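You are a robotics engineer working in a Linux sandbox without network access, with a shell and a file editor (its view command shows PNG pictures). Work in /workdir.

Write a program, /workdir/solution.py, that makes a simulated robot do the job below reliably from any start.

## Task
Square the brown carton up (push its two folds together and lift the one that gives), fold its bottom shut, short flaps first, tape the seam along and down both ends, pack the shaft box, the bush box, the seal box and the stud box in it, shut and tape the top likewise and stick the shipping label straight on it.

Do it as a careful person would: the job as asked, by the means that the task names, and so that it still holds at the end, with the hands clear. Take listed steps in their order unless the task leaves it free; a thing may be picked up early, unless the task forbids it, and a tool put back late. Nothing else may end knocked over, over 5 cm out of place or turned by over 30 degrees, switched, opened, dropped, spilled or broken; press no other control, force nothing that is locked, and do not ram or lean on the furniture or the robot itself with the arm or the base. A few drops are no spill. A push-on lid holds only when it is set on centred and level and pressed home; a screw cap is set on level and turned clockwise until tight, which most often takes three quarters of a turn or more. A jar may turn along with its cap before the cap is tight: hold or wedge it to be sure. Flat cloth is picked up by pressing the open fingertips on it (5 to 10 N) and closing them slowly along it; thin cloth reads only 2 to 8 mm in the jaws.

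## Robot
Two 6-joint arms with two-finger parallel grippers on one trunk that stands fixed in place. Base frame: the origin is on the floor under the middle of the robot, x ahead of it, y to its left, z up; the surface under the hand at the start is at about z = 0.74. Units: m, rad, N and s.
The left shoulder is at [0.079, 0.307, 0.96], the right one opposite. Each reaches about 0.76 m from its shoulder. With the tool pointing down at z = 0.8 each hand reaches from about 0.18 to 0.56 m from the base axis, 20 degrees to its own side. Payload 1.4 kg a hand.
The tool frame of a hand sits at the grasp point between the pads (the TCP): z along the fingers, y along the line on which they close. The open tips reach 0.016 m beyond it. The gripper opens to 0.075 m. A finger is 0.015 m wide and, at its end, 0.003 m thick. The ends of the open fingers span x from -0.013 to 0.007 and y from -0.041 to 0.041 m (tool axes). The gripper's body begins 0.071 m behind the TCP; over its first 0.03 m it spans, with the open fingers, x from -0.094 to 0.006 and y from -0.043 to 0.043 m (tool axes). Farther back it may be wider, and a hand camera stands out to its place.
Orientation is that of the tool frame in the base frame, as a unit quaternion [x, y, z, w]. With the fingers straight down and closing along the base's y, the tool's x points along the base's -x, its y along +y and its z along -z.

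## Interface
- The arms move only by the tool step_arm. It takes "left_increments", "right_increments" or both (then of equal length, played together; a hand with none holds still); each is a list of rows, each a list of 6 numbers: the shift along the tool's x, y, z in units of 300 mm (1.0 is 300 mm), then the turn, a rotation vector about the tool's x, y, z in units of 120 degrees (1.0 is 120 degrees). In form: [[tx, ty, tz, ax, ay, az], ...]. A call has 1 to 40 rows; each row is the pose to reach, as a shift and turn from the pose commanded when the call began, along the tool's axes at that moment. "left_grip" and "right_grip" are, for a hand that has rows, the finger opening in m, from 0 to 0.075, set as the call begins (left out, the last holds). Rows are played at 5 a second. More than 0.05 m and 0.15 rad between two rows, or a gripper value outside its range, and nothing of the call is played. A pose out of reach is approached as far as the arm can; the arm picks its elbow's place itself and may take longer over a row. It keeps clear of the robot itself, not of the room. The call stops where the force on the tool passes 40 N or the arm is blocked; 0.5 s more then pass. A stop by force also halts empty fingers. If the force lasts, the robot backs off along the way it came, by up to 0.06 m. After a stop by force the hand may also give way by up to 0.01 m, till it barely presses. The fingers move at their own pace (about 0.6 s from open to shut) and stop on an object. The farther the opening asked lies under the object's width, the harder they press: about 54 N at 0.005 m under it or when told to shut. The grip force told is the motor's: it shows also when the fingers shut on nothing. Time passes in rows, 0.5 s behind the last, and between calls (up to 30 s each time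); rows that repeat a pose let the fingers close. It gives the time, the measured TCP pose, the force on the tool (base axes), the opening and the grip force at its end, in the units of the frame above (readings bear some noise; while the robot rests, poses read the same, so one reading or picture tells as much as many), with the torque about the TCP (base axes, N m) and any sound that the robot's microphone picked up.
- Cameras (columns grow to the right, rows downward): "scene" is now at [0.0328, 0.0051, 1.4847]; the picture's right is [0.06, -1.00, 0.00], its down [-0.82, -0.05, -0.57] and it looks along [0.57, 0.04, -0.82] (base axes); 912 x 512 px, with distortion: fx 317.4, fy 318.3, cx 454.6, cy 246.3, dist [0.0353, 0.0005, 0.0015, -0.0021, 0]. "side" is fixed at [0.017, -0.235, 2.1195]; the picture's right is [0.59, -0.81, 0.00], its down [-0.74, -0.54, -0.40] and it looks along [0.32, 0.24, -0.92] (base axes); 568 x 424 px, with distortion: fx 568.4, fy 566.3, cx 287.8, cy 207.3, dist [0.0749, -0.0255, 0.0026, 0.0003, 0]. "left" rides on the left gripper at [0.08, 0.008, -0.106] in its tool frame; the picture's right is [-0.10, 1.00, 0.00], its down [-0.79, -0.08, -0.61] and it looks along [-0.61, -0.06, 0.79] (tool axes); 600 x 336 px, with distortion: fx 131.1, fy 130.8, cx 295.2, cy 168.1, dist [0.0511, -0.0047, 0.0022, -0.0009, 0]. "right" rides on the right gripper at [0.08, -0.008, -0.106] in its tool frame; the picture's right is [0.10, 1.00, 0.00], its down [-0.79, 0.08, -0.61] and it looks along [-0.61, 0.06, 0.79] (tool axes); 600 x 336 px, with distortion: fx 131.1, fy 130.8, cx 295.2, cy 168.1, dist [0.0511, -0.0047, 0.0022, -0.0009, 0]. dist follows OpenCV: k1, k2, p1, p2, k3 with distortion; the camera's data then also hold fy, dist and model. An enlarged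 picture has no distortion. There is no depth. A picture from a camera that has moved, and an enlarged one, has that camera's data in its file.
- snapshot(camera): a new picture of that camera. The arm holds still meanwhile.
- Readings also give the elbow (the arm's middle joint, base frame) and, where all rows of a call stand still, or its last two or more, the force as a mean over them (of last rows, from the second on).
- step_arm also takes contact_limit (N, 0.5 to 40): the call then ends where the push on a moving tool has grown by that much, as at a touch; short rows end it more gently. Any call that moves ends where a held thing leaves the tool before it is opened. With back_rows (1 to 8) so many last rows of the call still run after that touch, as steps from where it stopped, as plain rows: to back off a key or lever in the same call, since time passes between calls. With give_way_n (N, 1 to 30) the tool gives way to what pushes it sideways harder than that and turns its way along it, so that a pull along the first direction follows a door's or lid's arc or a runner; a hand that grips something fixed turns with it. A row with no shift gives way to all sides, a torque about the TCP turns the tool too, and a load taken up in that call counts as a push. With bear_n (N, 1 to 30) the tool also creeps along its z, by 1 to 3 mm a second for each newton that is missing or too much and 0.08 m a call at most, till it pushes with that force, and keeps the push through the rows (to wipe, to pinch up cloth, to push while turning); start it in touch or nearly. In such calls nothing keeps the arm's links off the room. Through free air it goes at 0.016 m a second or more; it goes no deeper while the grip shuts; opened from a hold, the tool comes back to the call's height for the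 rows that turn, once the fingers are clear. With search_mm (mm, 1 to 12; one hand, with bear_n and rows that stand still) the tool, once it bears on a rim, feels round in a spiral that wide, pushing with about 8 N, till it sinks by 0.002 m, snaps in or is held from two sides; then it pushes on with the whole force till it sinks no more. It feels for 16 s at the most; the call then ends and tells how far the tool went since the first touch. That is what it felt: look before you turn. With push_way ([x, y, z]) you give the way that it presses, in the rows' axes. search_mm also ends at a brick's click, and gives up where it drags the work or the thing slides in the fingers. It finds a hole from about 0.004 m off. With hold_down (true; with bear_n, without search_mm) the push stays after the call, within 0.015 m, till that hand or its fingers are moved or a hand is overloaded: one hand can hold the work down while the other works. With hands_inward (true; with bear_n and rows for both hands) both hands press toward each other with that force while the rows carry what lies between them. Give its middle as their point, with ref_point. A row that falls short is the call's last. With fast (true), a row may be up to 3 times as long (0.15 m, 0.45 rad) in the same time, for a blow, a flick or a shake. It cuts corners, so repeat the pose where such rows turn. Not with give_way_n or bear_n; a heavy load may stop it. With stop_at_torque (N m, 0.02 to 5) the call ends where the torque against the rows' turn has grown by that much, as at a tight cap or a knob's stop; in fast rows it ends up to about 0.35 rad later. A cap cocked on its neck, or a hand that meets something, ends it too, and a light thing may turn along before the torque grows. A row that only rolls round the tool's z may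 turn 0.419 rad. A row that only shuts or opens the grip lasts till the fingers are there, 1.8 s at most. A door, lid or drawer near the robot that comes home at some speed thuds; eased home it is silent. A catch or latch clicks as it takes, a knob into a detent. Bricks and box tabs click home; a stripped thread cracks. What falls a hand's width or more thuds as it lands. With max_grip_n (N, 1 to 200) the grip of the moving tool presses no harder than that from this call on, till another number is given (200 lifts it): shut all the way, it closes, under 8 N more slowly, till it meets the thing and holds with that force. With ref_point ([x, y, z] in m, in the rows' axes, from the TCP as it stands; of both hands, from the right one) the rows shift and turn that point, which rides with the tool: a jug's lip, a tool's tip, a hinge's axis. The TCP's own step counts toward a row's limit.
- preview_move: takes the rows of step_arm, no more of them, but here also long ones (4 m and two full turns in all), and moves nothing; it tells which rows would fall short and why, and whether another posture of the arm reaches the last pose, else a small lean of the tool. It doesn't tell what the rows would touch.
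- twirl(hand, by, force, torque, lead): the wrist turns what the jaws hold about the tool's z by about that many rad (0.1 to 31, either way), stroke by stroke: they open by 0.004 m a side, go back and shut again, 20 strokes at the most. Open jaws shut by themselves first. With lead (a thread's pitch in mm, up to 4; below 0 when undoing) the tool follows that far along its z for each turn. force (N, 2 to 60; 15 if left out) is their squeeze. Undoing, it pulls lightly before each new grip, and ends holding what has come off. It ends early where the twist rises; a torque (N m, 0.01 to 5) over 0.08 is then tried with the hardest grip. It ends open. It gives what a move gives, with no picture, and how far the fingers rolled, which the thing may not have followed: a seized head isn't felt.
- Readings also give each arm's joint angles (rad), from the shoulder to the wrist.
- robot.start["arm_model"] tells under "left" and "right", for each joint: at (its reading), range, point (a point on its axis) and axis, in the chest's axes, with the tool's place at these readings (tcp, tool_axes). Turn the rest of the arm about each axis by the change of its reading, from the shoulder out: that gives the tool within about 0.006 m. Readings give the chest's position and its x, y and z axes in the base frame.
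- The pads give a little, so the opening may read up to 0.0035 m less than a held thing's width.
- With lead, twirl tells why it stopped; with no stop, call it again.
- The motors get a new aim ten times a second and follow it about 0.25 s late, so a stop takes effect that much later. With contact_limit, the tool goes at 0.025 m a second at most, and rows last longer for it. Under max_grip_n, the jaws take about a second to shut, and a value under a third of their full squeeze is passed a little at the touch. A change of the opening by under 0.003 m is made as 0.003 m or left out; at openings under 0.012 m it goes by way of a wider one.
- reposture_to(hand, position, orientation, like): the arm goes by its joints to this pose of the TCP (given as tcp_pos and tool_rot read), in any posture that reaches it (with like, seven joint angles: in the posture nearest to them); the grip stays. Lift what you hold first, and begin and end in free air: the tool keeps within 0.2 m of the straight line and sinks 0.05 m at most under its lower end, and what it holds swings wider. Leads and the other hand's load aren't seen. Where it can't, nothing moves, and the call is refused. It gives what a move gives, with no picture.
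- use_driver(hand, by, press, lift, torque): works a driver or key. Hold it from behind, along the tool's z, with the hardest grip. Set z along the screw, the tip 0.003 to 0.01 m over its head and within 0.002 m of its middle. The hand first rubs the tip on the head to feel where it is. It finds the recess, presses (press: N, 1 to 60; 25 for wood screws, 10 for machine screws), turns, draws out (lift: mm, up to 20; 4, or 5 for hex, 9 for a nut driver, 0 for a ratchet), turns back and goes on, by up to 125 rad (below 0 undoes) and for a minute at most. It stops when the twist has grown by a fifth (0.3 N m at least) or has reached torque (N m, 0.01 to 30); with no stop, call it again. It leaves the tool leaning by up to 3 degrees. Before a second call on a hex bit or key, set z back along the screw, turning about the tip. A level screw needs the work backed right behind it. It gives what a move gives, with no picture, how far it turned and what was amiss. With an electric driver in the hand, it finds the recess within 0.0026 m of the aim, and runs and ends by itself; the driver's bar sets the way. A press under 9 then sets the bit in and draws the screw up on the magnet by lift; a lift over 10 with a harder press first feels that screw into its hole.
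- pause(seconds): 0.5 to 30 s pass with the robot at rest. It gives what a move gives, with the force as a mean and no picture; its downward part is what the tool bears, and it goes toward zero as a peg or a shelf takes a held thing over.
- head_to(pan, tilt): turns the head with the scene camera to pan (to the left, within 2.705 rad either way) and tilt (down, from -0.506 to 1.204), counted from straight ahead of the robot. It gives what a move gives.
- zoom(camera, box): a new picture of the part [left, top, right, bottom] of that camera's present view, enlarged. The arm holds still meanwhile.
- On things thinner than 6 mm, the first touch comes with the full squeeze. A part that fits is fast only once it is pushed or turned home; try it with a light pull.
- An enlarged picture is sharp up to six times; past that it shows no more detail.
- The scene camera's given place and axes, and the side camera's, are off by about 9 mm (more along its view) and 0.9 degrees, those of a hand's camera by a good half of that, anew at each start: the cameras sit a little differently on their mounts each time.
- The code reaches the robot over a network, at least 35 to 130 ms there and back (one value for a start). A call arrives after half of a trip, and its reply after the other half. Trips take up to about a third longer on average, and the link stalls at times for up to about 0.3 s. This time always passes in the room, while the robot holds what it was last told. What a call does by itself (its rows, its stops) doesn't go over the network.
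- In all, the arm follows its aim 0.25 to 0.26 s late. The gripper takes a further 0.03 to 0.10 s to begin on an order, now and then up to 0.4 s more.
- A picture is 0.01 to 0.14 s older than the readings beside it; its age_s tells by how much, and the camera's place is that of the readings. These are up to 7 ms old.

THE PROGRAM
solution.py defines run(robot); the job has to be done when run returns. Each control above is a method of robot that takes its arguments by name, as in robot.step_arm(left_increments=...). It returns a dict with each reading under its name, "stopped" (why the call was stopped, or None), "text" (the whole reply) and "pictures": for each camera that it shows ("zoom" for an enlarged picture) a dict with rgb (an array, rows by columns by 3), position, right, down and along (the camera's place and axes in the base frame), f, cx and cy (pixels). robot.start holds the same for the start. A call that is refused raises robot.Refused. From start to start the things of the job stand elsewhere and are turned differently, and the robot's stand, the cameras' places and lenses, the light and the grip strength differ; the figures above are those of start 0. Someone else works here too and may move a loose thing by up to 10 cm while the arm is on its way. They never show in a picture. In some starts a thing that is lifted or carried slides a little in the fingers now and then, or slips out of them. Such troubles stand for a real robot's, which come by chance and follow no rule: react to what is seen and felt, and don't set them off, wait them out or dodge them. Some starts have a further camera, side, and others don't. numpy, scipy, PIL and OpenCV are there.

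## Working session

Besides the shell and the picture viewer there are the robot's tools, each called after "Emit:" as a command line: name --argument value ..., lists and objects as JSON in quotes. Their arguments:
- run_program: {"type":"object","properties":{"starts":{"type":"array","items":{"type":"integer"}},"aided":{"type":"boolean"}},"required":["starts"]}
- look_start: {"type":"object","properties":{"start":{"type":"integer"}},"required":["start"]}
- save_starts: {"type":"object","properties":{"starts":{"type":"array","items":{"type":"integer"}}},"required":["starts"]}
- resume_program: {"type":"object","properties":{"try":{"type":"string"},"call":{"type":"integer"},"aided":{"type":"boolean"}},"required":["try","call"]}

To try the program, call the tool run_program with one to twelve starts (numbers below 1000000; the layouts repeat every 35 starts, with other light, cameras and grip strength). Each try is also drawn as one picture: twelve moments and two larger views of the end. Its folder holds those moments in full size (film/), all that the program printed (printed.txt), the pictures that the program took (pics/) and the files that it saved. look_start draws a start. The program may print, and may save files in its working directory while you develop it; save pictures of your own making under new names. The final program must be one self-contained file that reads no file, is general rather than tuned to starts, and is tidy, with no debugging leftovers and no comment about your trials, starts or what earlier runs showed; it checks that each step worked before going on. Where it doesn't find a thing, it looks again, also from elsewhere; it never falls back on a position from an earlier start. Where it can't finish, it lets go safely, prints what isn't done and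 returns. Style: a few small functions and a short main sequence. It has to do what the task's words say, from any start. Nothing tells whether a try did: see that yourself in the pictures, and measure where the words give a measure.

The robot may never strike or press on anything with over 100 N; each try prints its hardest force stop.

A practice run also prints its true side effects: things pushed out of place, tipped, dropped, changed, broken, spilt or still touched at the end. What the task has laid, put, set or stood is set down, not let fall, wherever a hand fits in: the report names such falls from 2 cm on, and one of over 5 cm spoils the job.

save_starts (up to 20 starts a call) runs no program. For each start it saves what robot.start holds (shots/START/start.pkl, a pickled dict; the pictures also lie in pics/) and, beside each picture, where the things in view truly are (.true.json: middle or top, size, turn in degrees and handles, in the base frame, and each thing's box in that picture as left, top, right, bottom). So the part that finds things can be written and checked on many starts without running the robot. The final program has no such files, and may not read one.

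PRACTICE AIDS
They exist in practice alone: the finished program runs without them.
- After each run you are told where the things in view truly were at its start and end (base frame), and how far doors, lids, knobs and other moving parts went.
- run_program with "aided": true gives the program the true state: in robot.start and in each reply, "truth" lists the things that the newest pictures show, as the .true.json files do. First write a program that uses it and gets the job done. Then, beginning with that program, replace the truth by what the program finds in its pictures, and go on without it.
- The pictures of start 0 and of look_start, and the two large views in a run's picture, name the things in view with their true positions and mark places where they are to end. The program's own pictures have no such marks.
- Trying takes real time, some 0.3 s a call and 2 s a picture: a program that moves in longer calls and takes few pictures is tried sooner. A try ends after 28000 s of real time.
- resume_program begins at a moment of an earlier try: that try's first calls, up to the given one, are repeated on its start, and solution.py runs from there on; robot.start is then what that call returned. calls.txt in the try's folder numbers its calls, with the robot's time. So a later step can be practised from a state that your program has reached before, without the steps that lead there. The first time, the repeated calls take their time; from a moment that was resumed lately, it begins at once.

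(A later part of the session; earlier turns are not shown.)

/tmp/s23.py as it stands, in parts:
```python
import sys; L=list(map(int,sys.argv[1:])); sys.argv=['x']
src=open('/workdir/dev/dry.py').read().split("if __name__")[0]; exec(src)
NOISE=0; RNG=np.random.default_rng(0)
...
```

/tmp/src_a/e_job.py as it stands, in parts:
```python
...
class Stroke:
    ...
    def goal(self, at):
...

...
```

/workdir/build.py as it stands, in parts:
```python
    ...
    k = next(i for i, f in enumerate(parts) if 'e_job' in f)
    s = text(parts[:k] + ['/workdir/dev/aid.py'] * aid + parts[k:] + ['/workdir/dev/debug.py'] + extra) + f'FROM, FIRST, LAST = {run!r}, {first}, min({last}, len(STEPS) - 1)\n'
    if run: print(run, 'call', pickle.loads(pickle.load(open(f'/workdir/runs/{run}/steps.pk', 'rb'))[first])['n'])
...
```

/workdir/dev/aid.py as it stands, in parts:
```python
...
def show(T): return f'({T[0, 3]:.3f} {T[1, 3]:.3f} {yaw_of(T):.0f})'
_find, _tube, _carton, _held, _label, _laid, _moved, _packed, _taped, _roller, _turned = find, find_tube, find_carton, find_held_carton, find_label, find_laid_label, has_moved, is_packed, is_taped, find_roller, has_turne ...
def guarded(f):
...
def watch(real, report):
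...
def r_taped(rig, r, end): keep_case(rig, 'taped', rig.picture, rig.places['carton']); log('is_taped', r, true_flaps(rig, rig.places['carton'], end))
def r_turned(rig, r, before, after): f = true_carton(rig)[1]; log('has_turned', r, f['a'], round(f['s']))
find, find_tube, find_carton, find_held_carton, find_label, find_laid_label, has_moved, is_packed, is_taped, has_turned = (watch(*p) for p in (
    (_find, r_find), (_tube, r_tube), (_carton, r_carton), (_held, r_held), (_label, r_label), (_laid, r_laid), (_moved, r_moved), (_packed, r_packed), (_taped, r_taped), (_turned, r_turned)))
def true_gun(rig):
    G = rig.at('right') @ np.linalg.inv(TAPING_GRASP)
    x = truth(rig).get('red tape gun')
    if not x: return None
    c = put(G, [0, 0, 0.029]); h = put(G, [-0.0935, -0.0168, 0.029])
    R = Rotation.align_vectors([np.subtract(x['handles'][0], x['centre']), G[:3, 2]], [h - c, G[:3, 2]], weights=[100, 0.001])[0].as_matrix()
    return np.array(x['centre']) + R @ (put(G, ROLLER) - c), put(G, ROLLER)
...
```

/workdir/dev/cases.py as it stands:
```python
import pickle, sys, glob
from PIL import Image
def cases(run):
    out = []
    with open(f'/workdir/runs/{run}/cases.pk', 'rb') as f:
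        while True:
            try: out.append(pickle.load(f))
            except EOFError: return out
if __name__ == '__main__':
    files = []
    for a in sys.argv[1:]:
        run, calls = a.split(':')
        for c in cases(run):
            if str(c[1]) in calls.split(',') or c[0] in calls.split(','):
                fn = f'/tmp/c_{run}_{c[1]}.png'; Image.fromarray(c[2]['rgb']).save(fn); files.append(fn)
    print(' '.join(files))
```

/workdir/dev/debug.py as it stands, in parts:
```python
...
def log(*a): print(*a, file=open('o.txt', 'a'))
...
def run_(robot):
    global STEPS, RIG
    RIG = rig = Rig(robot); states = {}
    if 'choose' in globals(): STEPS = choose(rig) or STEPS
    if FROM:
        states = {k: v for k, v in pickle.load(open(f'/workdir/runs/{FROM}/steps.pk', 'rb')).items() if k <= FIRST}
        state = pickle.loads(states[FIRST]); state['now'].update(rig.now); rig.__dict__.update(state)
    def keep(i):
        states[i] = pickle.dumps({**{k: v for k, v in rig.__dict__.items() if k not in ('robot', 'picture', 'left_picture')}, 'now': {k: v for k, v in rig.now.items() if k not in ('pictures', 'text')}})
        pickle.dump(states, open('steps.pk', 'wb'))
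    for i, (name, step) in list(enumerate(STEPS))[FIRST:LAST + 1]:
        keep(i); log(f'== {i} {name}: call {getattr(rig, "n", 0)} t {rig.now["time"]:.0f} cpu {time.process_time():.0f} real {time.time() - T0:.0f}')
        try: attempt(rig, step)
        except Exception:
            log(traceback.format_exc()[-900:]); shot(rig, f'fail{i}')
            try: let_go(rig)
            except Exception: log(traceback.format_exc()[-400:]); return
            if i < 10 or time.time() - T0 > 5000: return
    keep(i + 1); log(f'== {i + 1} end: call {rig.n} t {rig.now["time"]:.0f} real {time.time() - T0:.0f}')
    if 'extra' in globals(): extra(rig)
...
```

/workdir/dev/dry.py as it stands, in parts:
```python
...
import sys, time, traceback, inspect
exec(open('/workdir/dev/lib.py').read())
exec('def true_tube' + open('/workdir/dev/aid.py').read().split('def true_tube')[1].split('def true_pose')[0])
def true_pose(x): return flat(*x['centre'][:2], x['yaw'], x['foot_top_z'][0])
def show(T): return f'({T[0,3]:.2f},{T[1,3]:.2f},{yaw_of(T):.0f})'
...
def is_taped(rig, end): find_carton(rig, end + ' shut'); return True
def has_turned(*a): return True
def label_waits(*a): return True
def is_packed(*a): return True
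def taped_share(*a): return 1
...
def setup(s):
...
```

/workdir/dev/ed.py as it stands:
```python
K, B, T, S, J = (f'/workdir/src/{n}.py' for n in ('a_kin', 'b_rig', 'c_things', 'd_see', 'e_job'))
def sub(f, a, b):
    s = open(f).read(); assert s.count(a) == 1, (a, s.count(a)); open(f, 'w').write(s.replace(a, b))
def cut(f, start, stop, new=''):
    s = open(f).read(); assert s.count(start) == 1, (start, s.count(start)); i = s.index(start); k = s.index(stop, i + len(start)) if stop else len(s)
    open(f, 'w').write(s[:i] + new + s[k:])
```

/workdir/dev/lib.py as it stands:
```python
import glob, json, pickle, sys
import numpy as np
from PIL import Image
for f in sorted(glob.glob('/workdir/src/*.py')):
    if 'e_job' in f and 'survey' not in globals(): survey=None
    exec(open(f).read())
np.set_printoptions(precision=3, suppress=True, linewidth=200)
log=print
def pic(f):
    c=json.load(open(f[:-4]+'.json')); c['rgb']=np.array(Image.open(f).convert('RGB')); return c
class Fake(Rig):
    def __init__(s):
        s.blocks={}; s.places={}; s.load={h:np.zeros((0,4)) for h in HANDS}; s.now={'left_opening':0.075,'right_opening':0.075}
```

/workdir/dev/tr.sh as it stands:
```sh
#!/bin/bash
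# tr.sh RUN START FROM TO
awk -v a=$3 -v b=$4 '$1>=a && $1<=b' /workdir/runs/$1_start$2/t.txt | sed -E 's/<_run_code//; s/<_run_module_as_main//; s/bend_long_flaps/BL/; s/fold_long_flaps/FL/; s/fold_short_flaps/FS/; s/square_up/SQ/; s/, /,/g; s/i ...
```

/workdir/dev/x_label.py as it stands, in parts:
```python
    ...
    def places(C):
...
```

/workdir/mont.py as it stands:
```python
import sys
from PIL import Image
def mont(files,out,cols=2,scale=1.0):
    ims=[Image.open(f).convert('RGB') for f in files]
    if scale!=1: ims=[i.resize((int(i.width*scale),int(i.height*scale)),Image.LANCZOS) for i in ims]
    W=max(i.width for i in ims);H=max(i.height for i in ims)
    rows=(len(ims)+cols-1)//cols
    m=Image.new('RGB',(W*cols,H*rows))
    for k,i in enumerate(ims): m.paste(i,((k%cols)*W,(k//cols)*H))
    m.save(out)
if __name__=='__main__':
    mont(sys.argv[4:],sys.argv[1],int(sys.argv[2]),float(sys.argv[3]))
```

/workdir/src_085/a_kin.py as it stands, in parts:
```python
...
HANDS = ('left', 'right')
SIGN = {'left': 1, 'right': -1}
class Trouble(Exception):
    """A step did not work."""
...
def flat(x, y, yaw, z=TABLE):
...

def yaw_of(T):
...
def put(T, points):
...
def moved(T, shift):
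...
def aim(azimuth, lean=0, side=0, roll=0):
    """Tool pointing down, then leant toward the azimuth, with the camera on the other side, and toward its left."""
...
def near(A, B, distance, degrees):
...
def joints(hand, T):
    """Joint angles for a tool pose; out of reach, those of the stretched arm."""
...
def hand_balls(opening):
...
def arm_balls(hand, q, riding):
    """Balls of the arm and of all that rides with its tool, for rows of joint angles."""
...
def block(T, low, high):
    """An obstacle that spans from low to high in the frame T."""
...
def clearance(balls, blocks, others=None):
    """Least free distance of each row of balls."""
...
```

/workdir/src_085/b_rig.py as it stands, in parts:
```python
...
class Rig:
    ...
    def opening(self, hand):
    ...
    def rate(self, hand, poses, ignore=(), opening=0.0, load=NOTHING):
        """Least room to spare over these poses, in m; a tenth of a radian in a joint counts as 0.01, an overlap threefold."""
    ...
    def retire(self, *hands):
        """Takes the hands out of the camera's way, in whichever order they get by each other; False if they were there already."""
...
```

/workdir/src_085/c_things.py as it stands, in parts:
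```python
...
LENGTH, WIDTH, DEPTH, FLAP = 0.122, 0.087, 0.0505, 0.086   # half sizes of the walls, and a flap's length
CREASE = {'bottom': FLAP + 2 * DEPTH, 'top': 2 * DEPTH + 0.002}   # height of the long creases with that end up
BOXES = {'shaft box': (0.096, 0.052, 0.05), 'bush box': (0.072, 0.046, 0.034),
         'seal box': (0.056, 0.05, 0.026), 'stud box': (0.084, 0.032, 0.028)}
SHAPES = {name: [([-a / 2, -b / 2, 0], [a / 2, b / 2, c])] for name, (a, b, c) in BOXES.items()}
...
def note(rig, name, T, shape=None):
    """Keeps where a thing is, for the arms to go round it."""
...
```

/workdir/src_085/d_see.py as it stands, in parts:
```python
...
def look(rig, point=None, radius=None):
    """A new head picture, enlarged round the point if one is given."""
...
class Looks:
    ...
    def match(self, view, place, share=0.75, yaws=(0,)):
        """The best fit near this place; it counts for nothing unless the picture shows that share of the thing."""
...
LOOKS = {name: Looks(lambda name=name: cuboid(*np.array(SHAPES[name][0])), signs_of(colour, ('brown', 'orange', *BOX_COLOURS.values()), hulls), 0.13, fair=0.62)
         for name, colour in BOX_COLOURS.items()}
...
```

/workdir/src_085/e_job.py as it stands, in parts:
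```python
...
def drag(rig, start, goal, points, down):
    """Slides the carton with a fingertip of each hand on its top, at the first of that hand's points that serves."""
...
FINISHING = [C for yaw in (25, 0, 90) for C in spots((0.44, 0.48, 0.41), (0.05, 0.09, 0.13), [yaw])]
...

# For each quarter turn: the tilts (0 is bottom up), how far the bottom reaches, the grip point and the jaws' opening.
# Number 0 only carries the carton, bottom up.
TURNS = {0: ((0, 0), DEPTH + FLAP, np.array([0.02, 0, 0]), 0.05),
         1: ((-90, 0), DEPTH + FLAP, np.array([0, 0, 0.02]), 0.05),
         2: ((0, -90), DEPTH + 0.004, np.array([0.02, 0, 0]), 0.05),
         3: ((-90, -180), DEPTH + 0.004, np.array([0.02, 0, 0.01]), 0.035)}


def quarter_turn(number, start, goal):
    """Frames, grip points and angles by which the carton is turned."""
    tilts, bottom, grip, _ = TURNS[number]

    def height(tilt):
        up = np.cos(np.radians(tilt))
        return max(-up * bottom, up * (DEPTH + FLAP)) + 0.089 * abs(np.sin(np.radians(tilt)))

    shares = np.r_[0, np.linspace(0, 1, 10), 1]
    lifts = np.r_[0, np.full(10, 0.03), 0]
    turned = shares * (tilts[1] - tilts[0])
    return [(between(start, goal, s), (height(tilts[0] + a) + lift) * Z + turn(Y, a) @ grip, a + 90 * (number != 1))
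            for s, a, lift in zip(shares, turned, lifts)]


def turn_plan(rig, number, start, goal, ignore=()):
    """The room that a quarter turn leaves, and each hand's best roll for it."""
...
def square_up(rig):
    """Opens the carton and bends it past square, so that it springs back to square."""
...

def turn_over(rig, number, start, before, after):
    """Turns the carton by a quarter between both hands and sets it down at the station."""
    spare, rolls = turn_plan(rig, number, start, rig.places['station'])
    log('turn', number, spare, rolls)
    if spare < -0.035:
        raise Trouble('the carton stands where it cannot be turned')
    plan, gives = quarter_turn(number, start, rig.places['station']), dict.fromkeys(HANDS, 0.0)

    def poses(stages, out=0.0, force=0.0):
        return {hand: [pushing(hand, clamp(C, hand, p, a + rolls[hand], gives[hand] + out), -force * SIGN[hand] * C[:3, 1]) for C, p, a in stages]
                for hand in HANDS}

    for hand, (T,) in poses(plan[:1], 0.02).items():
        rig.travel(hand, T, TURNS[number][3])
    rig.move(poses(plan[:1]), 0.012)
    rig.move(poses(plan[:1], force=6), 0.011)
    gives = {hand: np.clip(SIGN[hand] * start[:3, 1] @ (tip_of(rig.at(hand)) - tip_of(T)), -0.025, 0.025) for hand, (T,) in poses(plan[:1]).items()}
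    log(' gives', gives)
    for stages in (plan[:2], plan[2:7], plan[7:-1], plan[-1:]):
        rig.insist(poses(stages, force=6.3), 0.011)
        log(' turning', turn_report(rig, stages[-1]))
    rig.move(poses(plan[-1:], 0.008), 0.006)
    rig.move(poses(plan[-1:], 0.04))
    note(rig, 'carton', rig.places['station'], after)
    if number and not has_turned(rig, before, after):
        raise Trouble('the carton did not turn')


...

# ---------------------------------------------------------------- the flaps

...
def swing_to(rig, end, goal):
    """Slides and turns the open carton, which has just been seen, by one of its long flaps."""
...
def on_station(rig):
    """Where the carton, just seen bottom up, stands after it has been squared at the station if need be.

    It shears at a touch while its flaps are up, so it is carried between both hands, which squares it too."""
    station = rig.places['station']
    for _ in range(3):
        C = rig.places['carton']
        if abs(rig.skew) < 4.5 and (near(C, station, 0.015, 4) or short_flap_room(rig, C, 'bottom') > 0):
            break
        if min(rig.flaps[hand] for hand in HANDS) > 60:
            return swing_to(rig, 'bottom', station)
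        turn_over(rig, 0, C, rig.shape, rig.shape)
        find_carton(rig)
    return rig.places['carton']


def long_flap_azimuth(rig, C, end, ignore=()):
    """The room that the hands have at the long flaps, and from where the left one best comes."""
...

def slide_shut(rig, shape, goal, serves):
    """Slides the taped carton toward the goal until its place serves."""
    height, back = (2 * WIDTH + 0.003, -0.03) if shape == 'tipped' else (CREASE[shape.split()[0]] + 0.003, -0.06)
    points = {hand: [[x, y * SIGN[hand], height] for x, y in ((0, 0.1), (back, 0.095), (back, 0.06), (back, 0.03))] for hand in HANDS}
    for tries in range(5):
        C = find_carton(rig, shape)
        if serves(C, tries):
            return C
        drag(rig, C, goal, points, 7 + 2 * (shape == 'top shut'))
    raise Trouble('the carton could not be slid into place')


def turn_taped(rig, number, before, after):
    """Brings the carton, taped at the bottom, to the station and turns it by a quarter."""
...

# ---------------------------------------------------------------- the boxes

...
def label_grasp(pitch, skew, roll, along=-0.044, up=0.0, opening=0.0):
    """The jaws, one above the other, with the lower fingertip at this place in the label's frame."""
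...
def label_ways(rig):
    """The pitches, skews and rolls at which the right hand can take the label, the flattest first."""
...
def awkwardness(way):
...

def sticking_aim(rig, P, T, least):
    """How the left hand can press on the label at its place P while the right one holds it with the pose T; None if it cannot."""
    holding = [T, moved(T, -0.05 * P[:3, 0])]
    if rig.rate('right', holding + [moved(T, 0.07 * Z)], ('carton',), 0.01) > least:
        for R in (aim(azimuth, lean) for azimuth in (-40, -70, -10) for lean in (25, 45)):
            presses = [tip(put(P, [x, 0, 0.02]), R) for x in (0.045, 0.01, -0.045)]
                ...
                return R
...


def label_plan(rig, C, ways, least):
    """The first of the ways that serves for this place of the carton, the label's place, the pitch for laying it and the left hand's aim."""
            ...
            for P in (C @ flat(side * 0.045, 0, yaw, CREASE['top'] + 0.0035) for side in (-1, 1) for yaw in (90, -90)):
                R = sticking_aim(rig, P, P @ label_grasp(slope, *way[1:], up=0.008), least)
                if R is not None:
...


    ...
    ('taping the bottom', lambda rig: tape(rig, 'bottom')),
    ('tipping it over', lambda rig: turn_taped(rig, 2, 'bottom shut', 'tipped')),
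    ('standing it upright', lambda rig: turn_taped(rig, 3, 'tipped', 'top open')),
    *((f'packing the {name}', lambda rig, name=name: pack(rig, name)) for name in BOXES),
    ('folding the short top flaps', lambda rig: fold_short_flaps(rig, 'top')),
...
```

```bash
cd /workdir; cat > /tmp/e1.py <<'EOF'
exec(open('/workdir/dev/ed.py').read())
cut(J, "# For each quarter turn:", "def quarter_turn", '''# For each quarter turn: the tilts (0 is bottom up), how far the bottom reaches, the grip point and the jaws' opening.
# The carton may pivot on the fingertips, so it is gripped toward the side that is to come up. Number 0 only carries it.
TURNS = {0: ((0, 0), DEPTH + FLAP, np.array([0, 0, 0.02]), 0.05),
         1: ((-90, 0), DEPTH + FLAP, np.array([-0.026, 0, 0.008]), 0.013),
         2: ((0, -90), DEPTH + 0.004, np.array([0.042, 0, 0]), 0.013),
         3: ((-90, -180), DEPTH + 0.004, np.array([0.031, 0, 0.008]), 0.013)}


''')
sub(J, "lifts = np.r_[0, np.full(10, 0.03), 0]", "lifts = np.r_[0, 0.015, np.full(9, 0.027 if number else 0.015), 0]")
cut(J, "def turn_over(rig", "    plan, gives =", '''def can_turn(rig, number, C, least=-0.035):
    return near(C, rig.places['station'], 0.025, 9) or turn_plan(rig, number, C, rig.places['station'])[0] > least


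def turn_over(rig, number, start, shape):
    """Turns the carton by a quarter between both hands and sets it down at the station, where it should have this shape."""
    rolls = turn_plan(rig, number, start, rig.places['station'])[1]
    log('turn', number, turn_plan(rig, number, start, rig.places['station'])[0], rolls)
''')
cut(J, "    note(rig, 'carton', rig.places['station'], after)", "# ---------------------------------------------------------------- the flaps", '''    note(rig, 'carton', rig.places['station'], shape)


def turn_bottom_up(rig):
    C = square_up(rig)
    if not can_turn(rig, 1, C):
        raise Trouble('the carton lies where it cannot be turned')
    turn_over(rig, 1, C, 'bottom open')
    if not stands_up(rig):
        raise Trouble('the carton did not turn')


''')
sub(J, '''            return swing_to(rig, 'bottom', station)
        turn_over(rig, 0, C, rig.shape, rig.shape)
        find_carton(rig)
''', '''            return swing_to(rig, 'bottom', station)
        if can_turn(rig, 0, C):
            turn_over(rig, 0, C, rig.shape)
            find_carton(rig)
        else:
            swing_to(rig, 'bottom', station)
''')
cut(J, "def slide_shut(", "# ---------------------------------------------------------------- the boxes", '''def drag_shut(rig, C, goal):
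    """Slides the taped carton, which has just been seen, toward the goal."""
    height, back = (2 * WIDTH + 0.003, 0.03) if rig.shape == 'tipped' else (CREASE[rig.shape.split()[0]] + 0.003, -0.06)
    points = {hand: [[x, y * SIGN[hand], height] for x, y in ((0, 0.1), (back, 0.095), (back, 0.06), (back, 0.03))] for hand in HANDS}
    drag(rig, C, goal, points, 7 + 2 * (rig.shape == 'top shut'))


def slide_shut(rig, shape, goal, serves):
    """Slides the taped carton toward the goal until its place serves."""
    for tries in range(5):
        C = find_carton(rig, shape)
        if serves(C, tries):
            return C
        drag_shut(rig, C, goal)
    raise Trouble('the carton could not be slid into place')


def stand_upright(rig):
    """Brings the carton, taped at the bottom, to the station and turns it by two quarters; each time it is seen how it has come to lie."""
    def serves(C, tries):
        return turn_plan(rig, 2, C, station)[0] > 0.001 - 0.003 * tries or near(C, station, 0.012, 4)

    station = rig.places['station']
    for _ in range(7):
        shape = how_it_lies(rig)
        if shape == 'top open':
            return find_carton(rig, shape)
        if shape == 'bottom shut':
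            turn_over(rig, 2, slide_shut(rig, shape, station, serves), 'tipped')
        elif can_turn(rig, 3, find_carton(rig, shape), -0.015):
            turn_over(rig, 3, rig.places['carton'], 'top open')
        else:
            drag_shut(rig, rig.places['carton'], station)
    raise Trouble('the carton could not be stood upright')


''')
sub(J, """    ('tipping it over', lambda rig: turn_taped(rig, 2, 'bottom shut', 'tipped')),
    ('standing it upright', lambda rig: turn_taped(rig, 3, 'tipped', 'top open')),
""", """    ('standing it upright', stand_upright),
""")
cut(S, "def has_turned(", "def is_packed(", '''def stands_up(rig):
    """Whether the untaped carton looks more as if it stood than as if it lay."""
    C = rig.places['carton']
    view = look(rig, put(C, 0.09 * Z), 0.27)
    return LOOKS['bottom open'].match(view, C, 0.3).quality > LOOKS['tube'].match(view, C, 0.3).quality


def how_it_lies(rig):
    """Which way up the carton is once its bottom is taped; where the tape is seen tells."""
    seams = [('tipped', [-DEPTH - 0.005, 0, WIDTH]), ('bottom shut', [0, 0, CREASE['bottom'] + 0.003])]
    for _ in range(2):
        view = look(rig, put(rig.places['carton'], 0.09 * Z), 0.27)
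        for shape, seam in seams[:1 if rig.shape == 'top open' else 2]:
            if taped_share(view, LOOKS[shape].match(view, rig.places['carton'], 0.3).place, seam - 0.1 * Y, seam + 0.1 * Y) > 0.75:
                return shape
        if not rig.retire():
            break
    return 'top open'


''')
A='/workdir/dev/aid.py'
s=open(A).read().replace('has_turned','stands_up').replace('def r_turned(rig, r, before, after)','def r_turned(rig, r)')
s=s.replace("def true_gun(rig):","how_it_lies = watch(how_it_lies, r_turned)\ndef true_gun(rig):"); open(A,'w').write(s)
sub('/workdir/dev/dry.py', "def has_turned(*a): return True", "def stands_up(*a): return True\ndef how_it_lies(rig): return rig.shape")
sub('/workdir/dev/debug.py', "if i < 10 or", "if i < 9 or")
EOF
python3 /tmp/e1.py; (python3 /tmp/s23.py 0 5 13 > /tmp/new_a.txt 2>&1 &); python3 /tmp/s23.py 34 23 30 > /tmp/new_b.txt 2>&1; sleep 3; cat /tmp/new_a.txt /tmp/new_b.txt; grep -n "== 18" -A40 runs/084_start117/o.txt | cut -c1-200; python3 mont.py v/a.png 2 0.8 $(python3 dev/cases.py 084_start117:1027,1035)
```

```text
0 (0.39,0.16,11) (0.41,0.12,15) (0.41,0.12,15) (0.45,-0.06,60) [0.052 0.025 0.012 0.007 0.007 0.007] 0.0119 0.0069 16
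5 (0.42,0.15,11) (0.45,0.06,9) (0.45,0.06,9) (0.45,-0.06,60) [0.105 0.025 0.012 0.01  0.01  0.01 ] 0.012 0.0114 16
13 (0.43,0.16,11) (0.43,0.09,14) (0.43,0.09,14) (0.48,-0.03,67) [0.023 0.025 0.012 0.008 0.009 0.009] 0.012 0.0082 14
34 (0.38,0.20,17) (0.39,0.12,14) (0.39,0.12,14) (0.42,-0.06,53) [0.06  0.025 0.012 0.007 0.007 0.006] 0.012 -0.0013 16
23 (0.41,0.18,11) (0.41,0.13,15) (0.42,0.08,0) (0.48,-0.03,67) [0.004 0.025 0.012 0.004 0.007 0.005] 0.0119 -0.001 13
30 (0.42,0.15,11) (0.45,0.06,9) (0.45,0.06,9) (0.48,-0.03,67) [0.077 0.025 0.012 0.01  0.01  0.01 ] 0.012 0.0114 20
495:== 18 sticking the label on: call 968 t 1491 cpu 133 real 6030
496-   match [ 0.407  0.042 31.903  0.254] 0.97 1.0 top shut @969
497-carton top shut (0.405 0.042 32) 0.792 89 off [ 2.8 -0.   0.  -0.5] {'left': 90, 'near': 90, 'far': 90, 'right': 90} [] skew 0.3
498-   match [ 0.396  0.064 27.766  0.51 ] 0.97 0.93 top shut @983
499-carton top shut (0.395 0.066 28) 0.792 89 off [ 1.5 -1.1  0.  -0.6] {'left': 90, 'near': 90, 'far': 90, 'right': 90} [] skew 0.5
500-   match [0.405 0.115 7.856 0.97 ] 0.96 0.95 top shut @997
501-carton top shut (0.403 0.117 9) 0.792 89 off [ 1.7 -2.3  0.  -1.2] {'left': 90, 'near': 90, 'far': 90, 'right': 90} [] skew 1.0
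502-label plan 50 -45 -90 [0.449 0.121 0.847] 97.85554819567378 30
503-   match [  0.263  -0.373 -34.   ] 0.97 1.0 label @1000
504-   match [  0.263  -0.373 -34.   ] 0.97 1.0 label @1001
505-label (0.262 -0.372 -34) off [ 0.9 -0.9  0.   0. ]
506-wall -0.02528520774237608
507-   match [  0.46    0.119 124.856] 0.67 0.74 label @1027
508-laid (0.438 0.119 105) 30 [0.844, 0.899] off [22.1  0.3  0.  19.9] true from aim [-11.2  -1.9   0.    7.1]
509-  VISION BAD laid 1027
510-   match [ 0.451  0.127 98.356] 0.72 0.72 label @1035
511-laid (0.436 0.127 82) 25 [0.845, 0.891] off [14.8  0.5  0.  16.4] true from aim [-13.2   6.1   0.  -15.9]
512-  VISION BAD laid 1035
513-== 19 pressing the label down: call 1041 t 1602 cpu 139 real 6482
514-   match [ 0.435  0.115 82.856] 0.99 1.0 label @1044
515-laid (0.435 0.116 83) 0 [0.844, 0.845] off [-0.  -1.1  0.  -0.1] true from aim [-14.2  -4.9   0.  -14.9]
516-RETRY 1044 the label does not sit straight on the carton None
517-   match [ 0.435  0.115 82.856] 0.99 1.0 label @1046
518-laid (0.435 0.116 83) 0 [0.844, 0.845] off [-0.  -1.1  0.  -0.1] true from aim [-14.2  -4.9   0.  -14.9]
519-RETRY 1046 the label does not sit straight on the carton None
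520-   match [ 0.435  0.115 82.856] 0.99 1.0 label @1048
521-laid (0.435 0.116 83) 0 [0.844, 0.845] off [-0.  -1.1  0.  -0.1] true from aim [-14.2  -4.9   0.  -14.9]
522-Traceback (most recent call last):
523-  File "solution.py", line 2649, in run_
524-    try: attempt(rig, step)
525-         ~~~~~~~^^^^^^^^^^^
526-  File "solution.py", line 2595, in attempt
527-    return step(rig)
528-  File "solution.py", line 2548, in smooth_label
529-    lies, R = check_label(rig), rig.places['pressing'][:3, :3]
530-              ~~~~~~~~~~~^^^^^
531-  File "solution.py", line 2543, in check_label
532-    raise Trouble('the label does not sit straight on the carton')
533-<run_path>.Trouble: the label does not sit straight on the carton
534-
```

View /workdir/v/a.png

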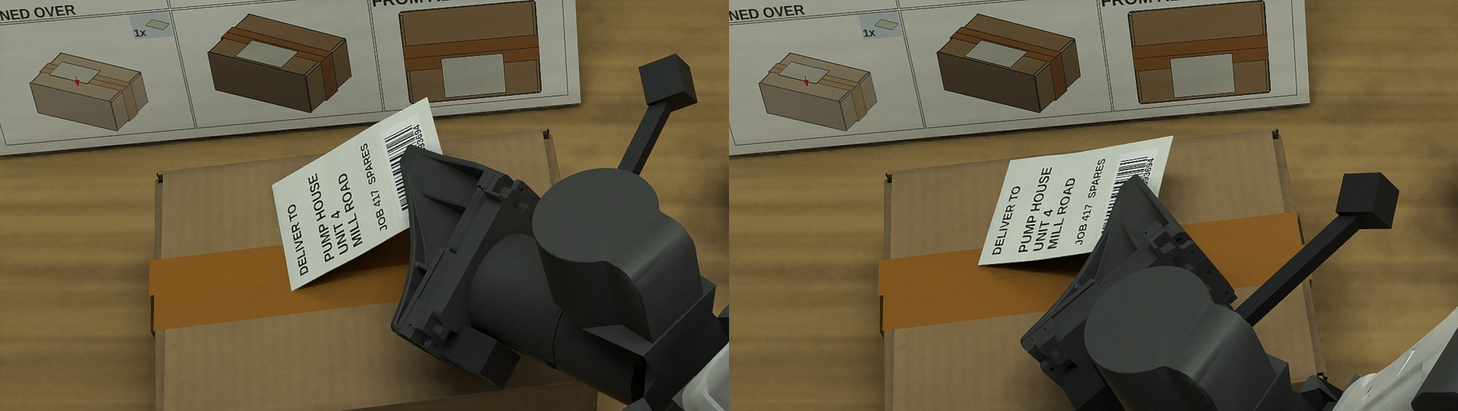

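```bash
cd /workdir; dev/tr.sh 084 117 1003 1041 230 | sed -E 's/C\[[^ ]* //; s/(bbf|btf|fbf|ftf|lbf|ltf|rbf|rtf|bw)=[0-9-]+ ?//g'; grep -h "label plan\|^laid\|^wall" runs/08[34]_*/o.txt | cut -c1-130
```

```text
1003 1548 track<take_label<stick_label R[-250,-429,99]F[0,1,0]o72
1005 1550 track<take_label<stick_label R[-252,-428,67]F[0,1,0]o72
1006 1550 track<take_label<stick_label R[-250,-427,66]F[0,2,0]o72
1007 1552 track<take_label<stick_label R[-232,-444,64]F[1,2,1]o72
1009 1554 take_label<stick_label<attempt R[-212,-463,65]F[1,-1,-1]o72
1010 1556 track<take_label<stick_label R[-221,-451,66]F[0,2,1]o72
1011 1556 track<take_label<stick_label R[-226,-451,66]F[0,2,1]o72
1013 1558 track<take_label<stick_label R[-229,-446,71]F[0,3,1]o47
1014 1558 track<take_label<stick_label R[-231,-446,71]F[0,3,1]o47
1015 1559 track<take_label<stick_label R[-238,-442,79]F[-1,5,-1]o21 ship[262,-373,821]/-124/0
1017 1560 track<take_label<stick_label R[-238,-442,78]F[-1,4,-2]o21
1018 1562 take_label<stick_label<attempt R[-240,-440,91]F[-2,5,-4]o0 ship[251,-366,844]/-123/50
1019 1565 take_label<stick_label R[-246,-431,169]F[1,6,3]o0 ship[239,-351,873]/-127/60
1021 1572 travel<hold_label<stick_label R[46,2,205]F[3,2,-1]o0 ship[439,142,906]/12/45
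1022 1573 track<hold_label<stick_label R[46,2,205]F[3,2,-1]o0
1023 1574 track<hold_label<stick_label R[47,-16,174]F[2,1,-1]o0 ship[439,129,880]/13/38
1025 1576 track<hold_label<stick_label R[46,-32,151]F[4,2,-2]o0 ship[439,119,868]/13/24
1026 1577 track<hold_label<stick_label R[45,-30,158]F[8,2,-5]o0 ship[438,119,871]/15/30
1028 1580 hold_label<stick_label<attempt R[47,0,193]F[-1,0,1]o0 ship[438,142,895]/12/41
1030 1582 track<hold_label<stick_label R[45,4,197]F[1,1,0]o0 ship[450,148,897]/-10/46
1031 1583 track<hold_label<stick_label R[35,-12,174]F[2,1,-1]o0 ship[440,137,879]/-9/37
1032 1584 track<hold_label<stick_label R[29,-24,150]F[3,1,-2]o0 ship[438,130,867]/-9/22
1034 1586 track<hold_label<stick_label R[27,-26,152]F[5,1,-6]o0 ship[436,127,868]/-8/25
1036 1590 travel<stick_label<attempt L[48,42,137]F[0,0,0]o0
1037 1597 press_label<stick_label<attempt L[49,9,112]F[1,-1,-9]o0 ship[436,124,868]/-8/50
1039 1599 grip<stick_label<attempt R[26,-26,152]F[5,1,-6]o12 ship[435,122,864]/-7/45
1040 1601 stick_label<attempt<run_ R[24,-56,149]F[2,-2,-4]o12 ship[435,118,859]/-7/16
1041 1602 shift<stick_label<attempt L[47,9,159]F[0,0,1]o0 R[22,-67,199]F[2,1,0]o12 ship[435,116,845]/-7/0
label plan 45 45 90 [ 0.436 -0.005  0.847] -7.718306785265887 30
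wall -0.03399142497935592
laid (0.439 -0.012 -11) 3 [0.844, 0.866] off [ 0.2 -0.2  0.   1.3] true from aim [ 3.1 -7.5  0.  -3.3]
laid (0.435 -0.007 -9) 2 [0.844, 0.866] off [-0.2  0.3  0.  -0.2] true from aim [-0.9 -2.5  0.  -1.3]
laid (0.432 -0.006 -8) 0 [0.845, 0.845] off [1.7 0.9 0.  0.3] true from aim [-3.9 -1.5  0.  -0.3]
label plan 10 0 90 [0.401 0.038 0.847] 103.01744657717494 30
wall -0.021186085185790737
laid (0.396 0.046 104) 3 [0.845, 0.868] off [ 0.8 -1.7  0.   3. ] true from aim [-5.2  8.2  0.   1. ]
laid (0.399 0.041 101) 2 [0.845, 0.867] off [ 0.  -2.1  0.   1.5] true from aim [-2.2  3.2  0.  -2. ]
laid (0.400 0.038 101) 0 [0.845, 0.846] off [-1.5 -0.2  0.   0. ] true from aim [-1.2  0.2  0.  -2. ]
laid (0.414 -0.460 -1) 0 [0.814, 0.816] off [ 0.4 -0.9  0.   0. ] true from aim [-2.   0.9  0.  -1. ]
label plan 15 15 90 [0.4   0.04  0.847] 97.79084162453805 30
wall -0.021410929777447962
laid (0.403 0.041 97) 5 [0.845, 0.868] off [-0.4 -1.3  0.   2.3] true from aim [ 3.1  0.7  0.  -0.8]
laid (0.404 0.039 97) 0 [0.844, 0.845] off [-3.  -0.4  0.   0.3] true from aim [ 4.1 -1.3  0.  -0.8]
label plan 45 0 -90 [0.449 0.005 0.847] -27.078744630762973 30
wall -0.024410379896971368
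laid (0.445 0.006 -28) 4 [0.845, 0.868] off [-5.1  1.   0.  -0.6] true from aim [-4.2  1.2  0.  -0.9]
laid (0.451 0.005 -26) 5 [0.845, 0.868] off [-5.6  0.4  0.   0.4] true from aim [1.8 0.2 0.  1.1]
label plan 45 0 -90 [0.448 0.005 0.847] -26.569034945931357 30
wall -0.04157990348392415
laid (0.448 0.006 -26) 0 [0.845, 0.847] off [-3.3 -1.4  0.   0.9] true from aim [0.1 1.4 0.  0.6]
label plan 40 0 -90 [0.45  0.015 0.847] -17.197466403862528 30
wall -0.04087050251127622
laid (0.451 0.017 -17) 0 [0.845, 0.847] off [-4.3 -1.6  0.   0.8] true from aim [0.5 1.6 0.  0.2]
laid (0.451 0.017 -17) 0 [0.845, 0.846] off [-3.8 -1.6  0.   0.3] true from aim [0.5 1.6 0.  0.2]
label plan 15 0 90 [0.367 0.022 0.847] 118.52252823444283 40
wall -0.022608955030246403
laid (0.378 0.019 119) 3 [0.845, 0.872] off [ 3.7 -5.3  0.   1.5] true from aim [10.5 -2.9  0.   0.5]
laid (0.362 0.031 118) 3 [0.845, 0.872] off [ 3.3 -3.6  0.   1.5] true from aim [-5.5  9.1  0.  -0.5]
laid (0.364 0.026 118) 0 [0.844, 0.845] off [ 0.2 -2.5  0.   0. ] true from aim [-3.5  4.1  0.  -0.5]
label plan 30 0 90 [0.412 0.038 0.847] 108.45119687388863 30
wall -0.0238512425676361
laid (0.417 0.033 107) 6 [0.845, 0.87] off [ 0.7 -0.9  0.   4. ] true from aim [ 5.3 -4.6  0.  -1.5]
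laid (0.413 0.037 105) 12 [0.845, 0.874] off [ 2.5 -0.5  0.   6. ] true from aim [ 1.3 -0.6  0.  -3.5]
laid (0.414 0.034 105) 0 [0.845, 0.846] off [-1.8  0.3  0.  -0. ] true from aim [ 2.3 -3.6  0.  -3.5]
label plan 50 45 90 [ 0.465 -0.003  0.847] -17.22115838392019 30
wall -0.03620438133310913
laid (0.473 -0.004 -18) 7 [0.845, 0.873] off [-0.4 -1.   0.   1.3] true from aim [ 7.5 -1.2  0.  -0.8]
laid (0.469 -0.003 -18) 0 [0.844, 0.847] off [ 1.4 -2.   0.   0.3] true from aim [ 3.5 -0.2  0.  -0.8]
laid (0.469 -0.003 -18) 0 [0.844, 0.847] off [ 0.8 -2.   0.   0.8] true from aim [ 3.5 -0.2  0.  -0.8]
label plan 25 -15 90 [0.395 0.016 0.847] 126.49961286767741 30
wall -0.022388427047141668
laid (0.397 0.016 125) 5 [0.845, 0.869] off [ 2.  -3.2  0.   2.5] true from aim [ 2.4 -0.1  0.  -1.5]
laid (0.399 0.014 125) 0 [0.845, 0.846] off [-2.2 -1.2  0.  -0. ] true from aim [ 4.4 -2.1  0.  -1.5]
laid (0.399 0.014 125) 0 [0.845, 0.846] off [-2.2 -1.2  0.  -0. ] true from aim [ 4.4 -2.1  0.  -1.5]
label plan 50 -45 -90 [0.449 0.121 0.847] 97.85554819567378 30
wall -0.02528520774237608
laid (0.438 0.119 105) 30 [0.844, 0.899] off [22.1  0.3  0.  19.9] true from aim [-11.2  -1.9   0.    7.1]
laid (0.436 0.127 82) 25 [0.845, 0.891] off [14.8  0.5  0.  16.4] true from aim [-13.2   6.1   0.  -15.9]
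laid (0.435 0.116 83) 0 [0.844, 0.845] off [-0.  -1.1  0.  -0.1] true from aim [-14.2  -4.9   0.  -14.9]
laid (0.435 0.116 83) 0 [0.844, 0.845] off [-0.  -1.1  0.  -0.1] true from aim [-14.2  -4.9   0.  -14.9]
laid (0.435 0.116 83) 0 [0.844, 0.845] off [-0.  -1.1  0.  -0.1] true from aim [-14.2  -4.9   0.  -14.9]
label plan 50 -30 90 [0.371 0.066 0.847] 119.94810019758353 30
wall -0.027331381581059855
laid (0.377 0.050 119) 7 [0.844, 0.87] off [ 1.5 -1.1  0.   2.9] true from aim [  6.1 -16.4   0.   -0.9]
laid (0.372 0.064 117) 6 [0.844, 0.87] off [ 0.5 -0.9  0.   3.9] true from aim [ 1.1 -2.4  0.  -2.9]
laid (0.372 0.061 118) 0 [0.844, 0.845] off [-1.1 -0.1  0.  -0.1] true from aim [ 1.1 -5.4  0.  -1.9]
laid (0.372 0.061 118) 0 [0.845, 0.845] off [-1.1 -0.1  0.  -0.1] true from aim [ 1.1 -5.4  0.  -1.9]
label plan 20 45 90 [0.441 0.002 0.847] -4.961567296562544 30
wall -0.046274599777781256
laid (0.436 0.003 -5) 13 [0.845, 0.874] off [-1.8  1.   0.  -0.5] true from aim [-5.3  0.7  0.  -0. ]
laid (0.430 0.004 -3) 0 [0.844, 0.846] off [ 0.4 -0.   0.   0. ] true from aim [-11.3   1.7   0.    2. ]
laid (0.430 0.004 -3) 0 [0.844, 0.845] off [ 0.4 -0.   0.   0. ] true from aim [-11.3   1.7   0.    2. ]
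label plan 10 0 90 [0.433 0.041 0.847] 96.05070715438686 30
wall -0.02311067901911726
laid (0.436 0.039 96) 3 [0.845, 0.868] off [ 0.4 -2.7  0.   3.1] true from aim [ 3.4 -1.7  0.  -0.1]
laid (0.433 0.043 94) 3 [0.845, 0.868] off [-0.4 -2.3  0.   3.1] true from aim [ 0.4  2.3  0.  -2.1]
laid (0.433 0.041 94) 0 [0.844, 0.845] off [-2.6 -0.8  0.   0.1] true from aim [ 0.4  0.3  0.  -2.1]
laid (0.433 0.041 94) 0 [0.845, 0.845] off [-2.6 -1.4  0.   0.1] true from aim [ 0.4  0.3  0.  -2.1]
label plan 20 -30 90 [0.458 0.02  0.847] 125.05751162196805 30
wall -0.03082325446901557
laid (0.461 0.017 125) 4 [0.845, 0.867] off [ 1.5 -0.1  0.   4.1] true from aim [ 2.9 -2.7  0.  -0.1]
laid (0.461 0.018 122) 5 [0.845, 0.869] off [ 0.9 -1.1  0.   2.6] true from aim [ 2.9 -1.7  0.  -3.1]
laid (0.462 0.015 122) 0 [0.845, 0.846] off [-1.7  0.3  0.  -0.4] true from aim [ 3.9 -4.7  0.  -3.1]
laid (0.462 0.015 122) 0 [0.845, 0.846] off [-1.7  0.3  0.  -0.4] true from aim [ 3.9 -4.7  0.  -3.1]
label plan 10 0 90 [0.396 0.038 0.847] 102.96756656573518 30
wall -0.028703937506501964
laid (0.399 0.033 104) 2 [0.844, 0.867] off [-0.2 -0.6  0.   2. ] true from aim [ 3.4 -4.8  0.   1. ]
laid (0.397 0.037 101) 4 [0.845, 0.868] off [ 0.7 -1.9  0.   3. ] true from aim [ 1.4 -0.8  0.  -2. ]
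laid (0.398 0.034 101) 0 [0.845, 0.846] off [-1.9  0.   0.   0.5] true from aim [ 2.4 -3.8  0.  -2. ]
laid (0.398 0.034 101) 0 [0.845, 0.846] off [-1.9  0.   0.   0.5] true from aim [ 2.4 -3.8  0.  -2. ]
```

```bash
cd /workdir; cat > /tmp/l2.py <<'EOF'
exec(open('/workdir/dev/lib.py').read())
import re
for f in sorted(glob.glob('/workdir/runs/08[2-4]_*/o.txt')):
    L=open(f).read().split('\n')
    for i,l in enumerate(L):
        m=re.match(r'label plan (\S+) (\S+) (\S+) \[([^\]]+)\] (\S+) (\S+)',l)
        if not m: continue
        c=[re.match(r'carton top shut \((\S+) (\S+) (\S+)\)',x) for x in L[:i]]; c=[x for x in c if x][-1]; C=flat(*map(float,c.groups()))
        P=flat(*list(map(float,m[4].split()))[:2],float(m[5]),0.847); way=(float(m[6]),float(m[2]),float(m[3]))
        T=P@label_grasp(*way,up=0.008)
        cl=clearance(arm_balls('right',joints('right',T),hand_balls(0)),[block(C,*SHAPES['top shut'][0])])[0]
        tl=[x.split(')')[1].split('off')[0] for x in L[i:] if x.startswith('laid')][:2]
        print(f[14:26],m[1],way,np.round(put(np.linalg.inv(C),P[:3,3])[:2],3),round(yaw_of(P)-yaw_of(C)),round(1000*cl,1),tl)
EOF
python3 /tmp/l2.py
```

```text
083_start67/ 45 (30.0, 45.0, 90.0) [-0.043 -0.001] -91 -0.1 [' 3 [0.844, 0.866] ', ' 2 [0.844, 0.866] ']
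083_start71/ 10 (30.0, 0.0, 90.0) [-0.046  0.   ] 89 4.8 [' 3 [0.845, 0.868] ', ' 2 [0.845, 0.867] ']
083_start73/ 15 (30.0, 15.0, 90.0) [-0.047 -0.001] 90 4.2 [' 5 [0.845, 0.868] ', ' 0 [0.844, 0.845] ']
083_start78/ 45 (30.0, 0.0, -90.0) [-0.047  0.002] -90 4.8 [' 4 [0.845, 0.868] ', ' 5 [0.845, 0.868] ']
083_start78/ 45 (30.0, 0.0, -90.0) [-0.048  0.003] -91 4.8 [' 0 [0.845, 0.847] ', ' 0 [0.845, 0.847] ']
083_start78/ 40 (30.0, 0.0, -90.0) [-0.049  0.004] -90 4.8 [' 0 [0.845, 0.847] ', ' 0 [0.845, 0.846] ']
083_start86/ 15 (40.0, 0.0, 90.0) [-0.044 -0.002] 90 5.7 [' 3 [0.845, 0.872] ', ' 3 [0.845, 0.872] ']
083_start90/ 30 (30.0, 0.0, 90.0) [-0.045  0.001] 89 4.8 [' 6 [0.845, 0.87] ', ' 12 [0.845, 0.874] ']
084_start111 50 (30.0, 45.0, 90.0) [-0.048 -0.   ] -91 -0.1 [' 7 [0.845, 0.873] ', ' 0 [0.844, 0.847] ']
084_start112 25 (30.0, -15.0, 90.0) [-0.046  0.002] 88 4.7 [' 5 [0.845, 0.869] ', ' 0 [0.845, 0.846] ']
084_start117 50 (30.0, -45.0, -90.0) [ 0.046 -0.003] 89 -23.6 [' 30 [0.844, 0.899] ', ' 25 [0.845, 0.891] ']
084_start120 50 (30.0, -30.0, 90.0) [-0.044  0.001] 89 4.4 [' 7 [0.844, 0.87] ', ' 6 [0.844, 0.87] ']
084_start123 20 (30.0, 45.0, 90.0) [-0.043 -0.   ] -91 -0.1 [' 13 [0.845, 0.874] ', ' 0 [0.844, 0.846] ']
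084_start126 10 (30.0, 0.0, 90.0) [-0.042  0.   ] 89 4.8 [' 3 [0.845, 0.868] ', ' 3 [0.845, 0.868] ']
084_start131 20 (30.0, -30.0, 90.0) [-0.044  0.002] 90 4.4 [' 4 [0.845, 0.867] ', ' 5 [0.845, 0.869] ']
084_start87/ 10 (30.0, 0.0, 90.0) [-0.045  0.001] 89 4.8 [' 2 [0.844, 0.867] ', ' 4 [0.845, 0.868] ']
```

```bash
cd /workdir; cat > /tmp/e2.py <<'EOF'
exec(open('/workdir/dev/ed.py').read())
cut(J, "def sticking_aim(", "        for R in (aim(azimuth, lean)", '''def sticking_aim(rig, C, P, T, least):
    """How the left hand can press on the label at its place P while the right one holds it with the pose T; None if it cannot."""
    holding = [T, moved(T, -0.05 * P[:3, 0])]
    above = clearance(arm_balls('right', joints('right', T), hand_balls(0)), [block(C, *SHAPES['top shut'][0])])[0] > -0.002
    if above and rig.rate('right', holding + [moved(T, 0.07 * Z)], ('carton',), 0.01) > least:
''')
sub(J, "R = sticking_aim(rig, P, P @", "R = sticking_aim(rig, C, P, P @")
EOF
python3 /tmp/e2.py; cat > /tmp/l3.py <<'EOF'
import sys; L=list(map(int,sys.argv[1:])); sys.argv=['x']
src=open('/workdir/dev/dry.py').read().split("if __name__")[0]; exec(src)
NOISE=0; RNG=np.random.default_rng(0)
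for s in L:
    rig=setup(s)
    for b in BOXES: del rig.blocks[b]
    ways=label_ways(rig); out=[]
    for C in FINISHING:
        p=label_plan(rig,C,ways,0.012)
        if p: out.append((awkwardness(p[0]),show(C),p[0],p[2]))
    out.sort(key=lambda o:o[0])
    print(s,len(ways),ways[:1],len(out),out[:1],sum(o[0]<out[0][0]+8 for o in out),flush=True)
EOF
(python3 /tmp/l3.py $(seq 0 17) > /tmp/a.txt 2>&1 &); python3 /tmp/l3.py $(seq 18 34) > /tmp/b.txt 2>&1; sleep 5; cat /tmp/a.txt /tmp/b.txt; grep -h "lowered" runs/084_start126/o.txt;  grep -h "lowered" runs/08[34]_*/o.txt | awk '{printf "%s %.0f; ", $2, $5*1000}'
```

```text
0 9 [(20, -15, -90)] 17 [(23.0, '(0.44,0.05,90)', (20, -15, -90), 30)] 6
1 9 [(10, 0, 90)] 18 [(20.0, '(0.44,0.05,0)', (10, 0, 90), 30)] 18
2 10 [(20, 0, 90)] 24 [(20.0, '(0.41,0.05,25)', (20, 0, 90), 30)] 13
3 12 [(15, 15, 90)] 24 [(23.0, '(0.44,0.05,0)', (15, 15, 90), 30)] 18
4 6 [(10, 0, 90)] 15 [(20.0, '(0.41,0.05,25)', (10, 0, 90), 30)] 15
5 6 [(10, 0, 90)] 19 [(20.0, '(0.41,0.05,25)', (10, 0, 90), 30)] 12
6 3 [(25, 30, 90)] 14 [(31.0, '(0.48,0.05,90)', (25, 30, 90), 30)] 1
7 8 [(15, 0, 90)] 24 [(20.0, '(0.41,0.05,25)', (15, 0, 90), 30)] 13
8 11 [(35, 15, 90)] 24 [(38.0, '(0.44,0.05,0)', (35, 15, 90), 30)] 18
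9 9 [(10, 30, 90)] 27 [(26.0, '(0.48,0.05,90)', (10, 30, 90), 30)] 1
10 11 [(15, 15, 90)] 18 [(23.0, '(0.44,0.05,0)', (15, 15, 90), 30)] 12
11 5 [(15, 15, 90)] 19 [(23.0, '(0.44,0.05,0)', (15, 15, 90), 30)] 9
12 1 [(50, -45, -90)] 0 [] 0
13 11 [(10, 0, 90)] 18 [(20.0, '(0.44,0.05,0)', (10, 0, 90), 30)] 18
14 2 [(45, 30, 90)] 5 [(51.0, '(0.48,0.05,90)', (45, 30, 90), 30)] 5
15 11 [(45, 30, 90)] 24 [(51.0, '(0.48,0.05,90)', (45, 30, 90), 30)] 24
16 8 [(15, 0, 90)] 21 [(20.0, '(0.41,0.05,25)', (15, 0, 90), 30)] 12
17 8 [(10, 0, 90)] 19 [(20.0, '(0.41,0.05,25)', (10, 0, 90), 30)] 19
18 4 [(20, 45, 90)] 17 [(29.0, '(0.44,0.05,90)', (20, 45, 90), 30)] 5
19 11 [(20, 0, 90)] 27 [(20.0, '(0.41,0.05,25)', (20, 0, 90), 30)] 13
20 11 [(20, 15, 90)] 24 [(23.0, '(0.44,0.05,0)', (20, 15, 90), 30)] 17
21 8 [(10, 0, 90)] 6 [(20.0, '(0.44,0.05,0)', (10, 0, 90), 30)] 6
22 9 [(10, 30, 90)] 27 [(26.0, '(0.48,0.05,90)', (10, 30, 90), 30)] 1
23 12 [(20, -15, -90)] 17 [(23.0, '(0.48,0.05,90)', (20, -15, -90), 30)] 17
24 4 [(20, 45, 90)] 17 [(29.0, '(0.44,0.05,90)', (20, 45, 90), 30)] 5
25 11 [(15, 45, 90)] 27 [(29.0, '(0.44,0.05,90)', (15, 45, 90), 30)] 5
26 13 [(20, 0, 90)] 18 [(20.0, '(0.44,0.05,0)', (20, 0, 90), 30)] 18
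27 11 [(15, -15, -90)] 22 [(23.0, '(0.44,0.05,90)', (15, -15, -90), 30)] 9
28 11 [(45, 0, 90)] 27 [(45.0, '(0.41,0.05,25)', (45, 0, 90), 30)] 13
29 5 [(15, 0, 90)] 18 [(20.0, '(0.41,0.05,25)', (15, 0, 90), 30)] 18
30 12 [(10, 30, 90)] 18 [(26.0, '(0.48,0.05,90)', (10, 30, 90), 30)] 12
31 6 [(45, -30, -90)] 18 [(51.0, '(0.44,0.13,0)', (45, -30, -90), 30)] 18
32 3 [(45, 45, 90)] 14 [(54.0, '(0.44,0.05,90)', (45, 45, 90), 30)] 5
33 11 [(10, 0, 90)] 27 [(20.0, '(0.41,0.05,25)', (10, 0, 90), 30)] 27
34 9 [(10, 0, 90)] 23 [(20.0, '(0.41,0.09,25)', (10, 0, 90), 30)] 11
lowered shaft box 0.036 0.002499999999999938
lowered bush box -0.036 0.00229999999999996
lowered seal box 0.035 0.021202320405609314
lowered seal box 0.042 0.020002320405609335
lowered stud box -0.036 0.0007148026985489466
shaft 1; bush 1; seal 3; stud 3; shaft 4; bush -3; seal 1; stud 9; shaft 7; bush 51; bush 8; seal 30; seal 32; stud 20; stud 20; shaft 6; bush 1; seal 15; stud 16; shaft -0; bush 2; seal 3; stud 4; shaft 2; bush 2; seal 21; seal 20; stud 1; shaft 2; bush -2; seal 15; stud -1; shaft -0; bush 7; seal 24; seal 25; stud 20; stud -3; 
```

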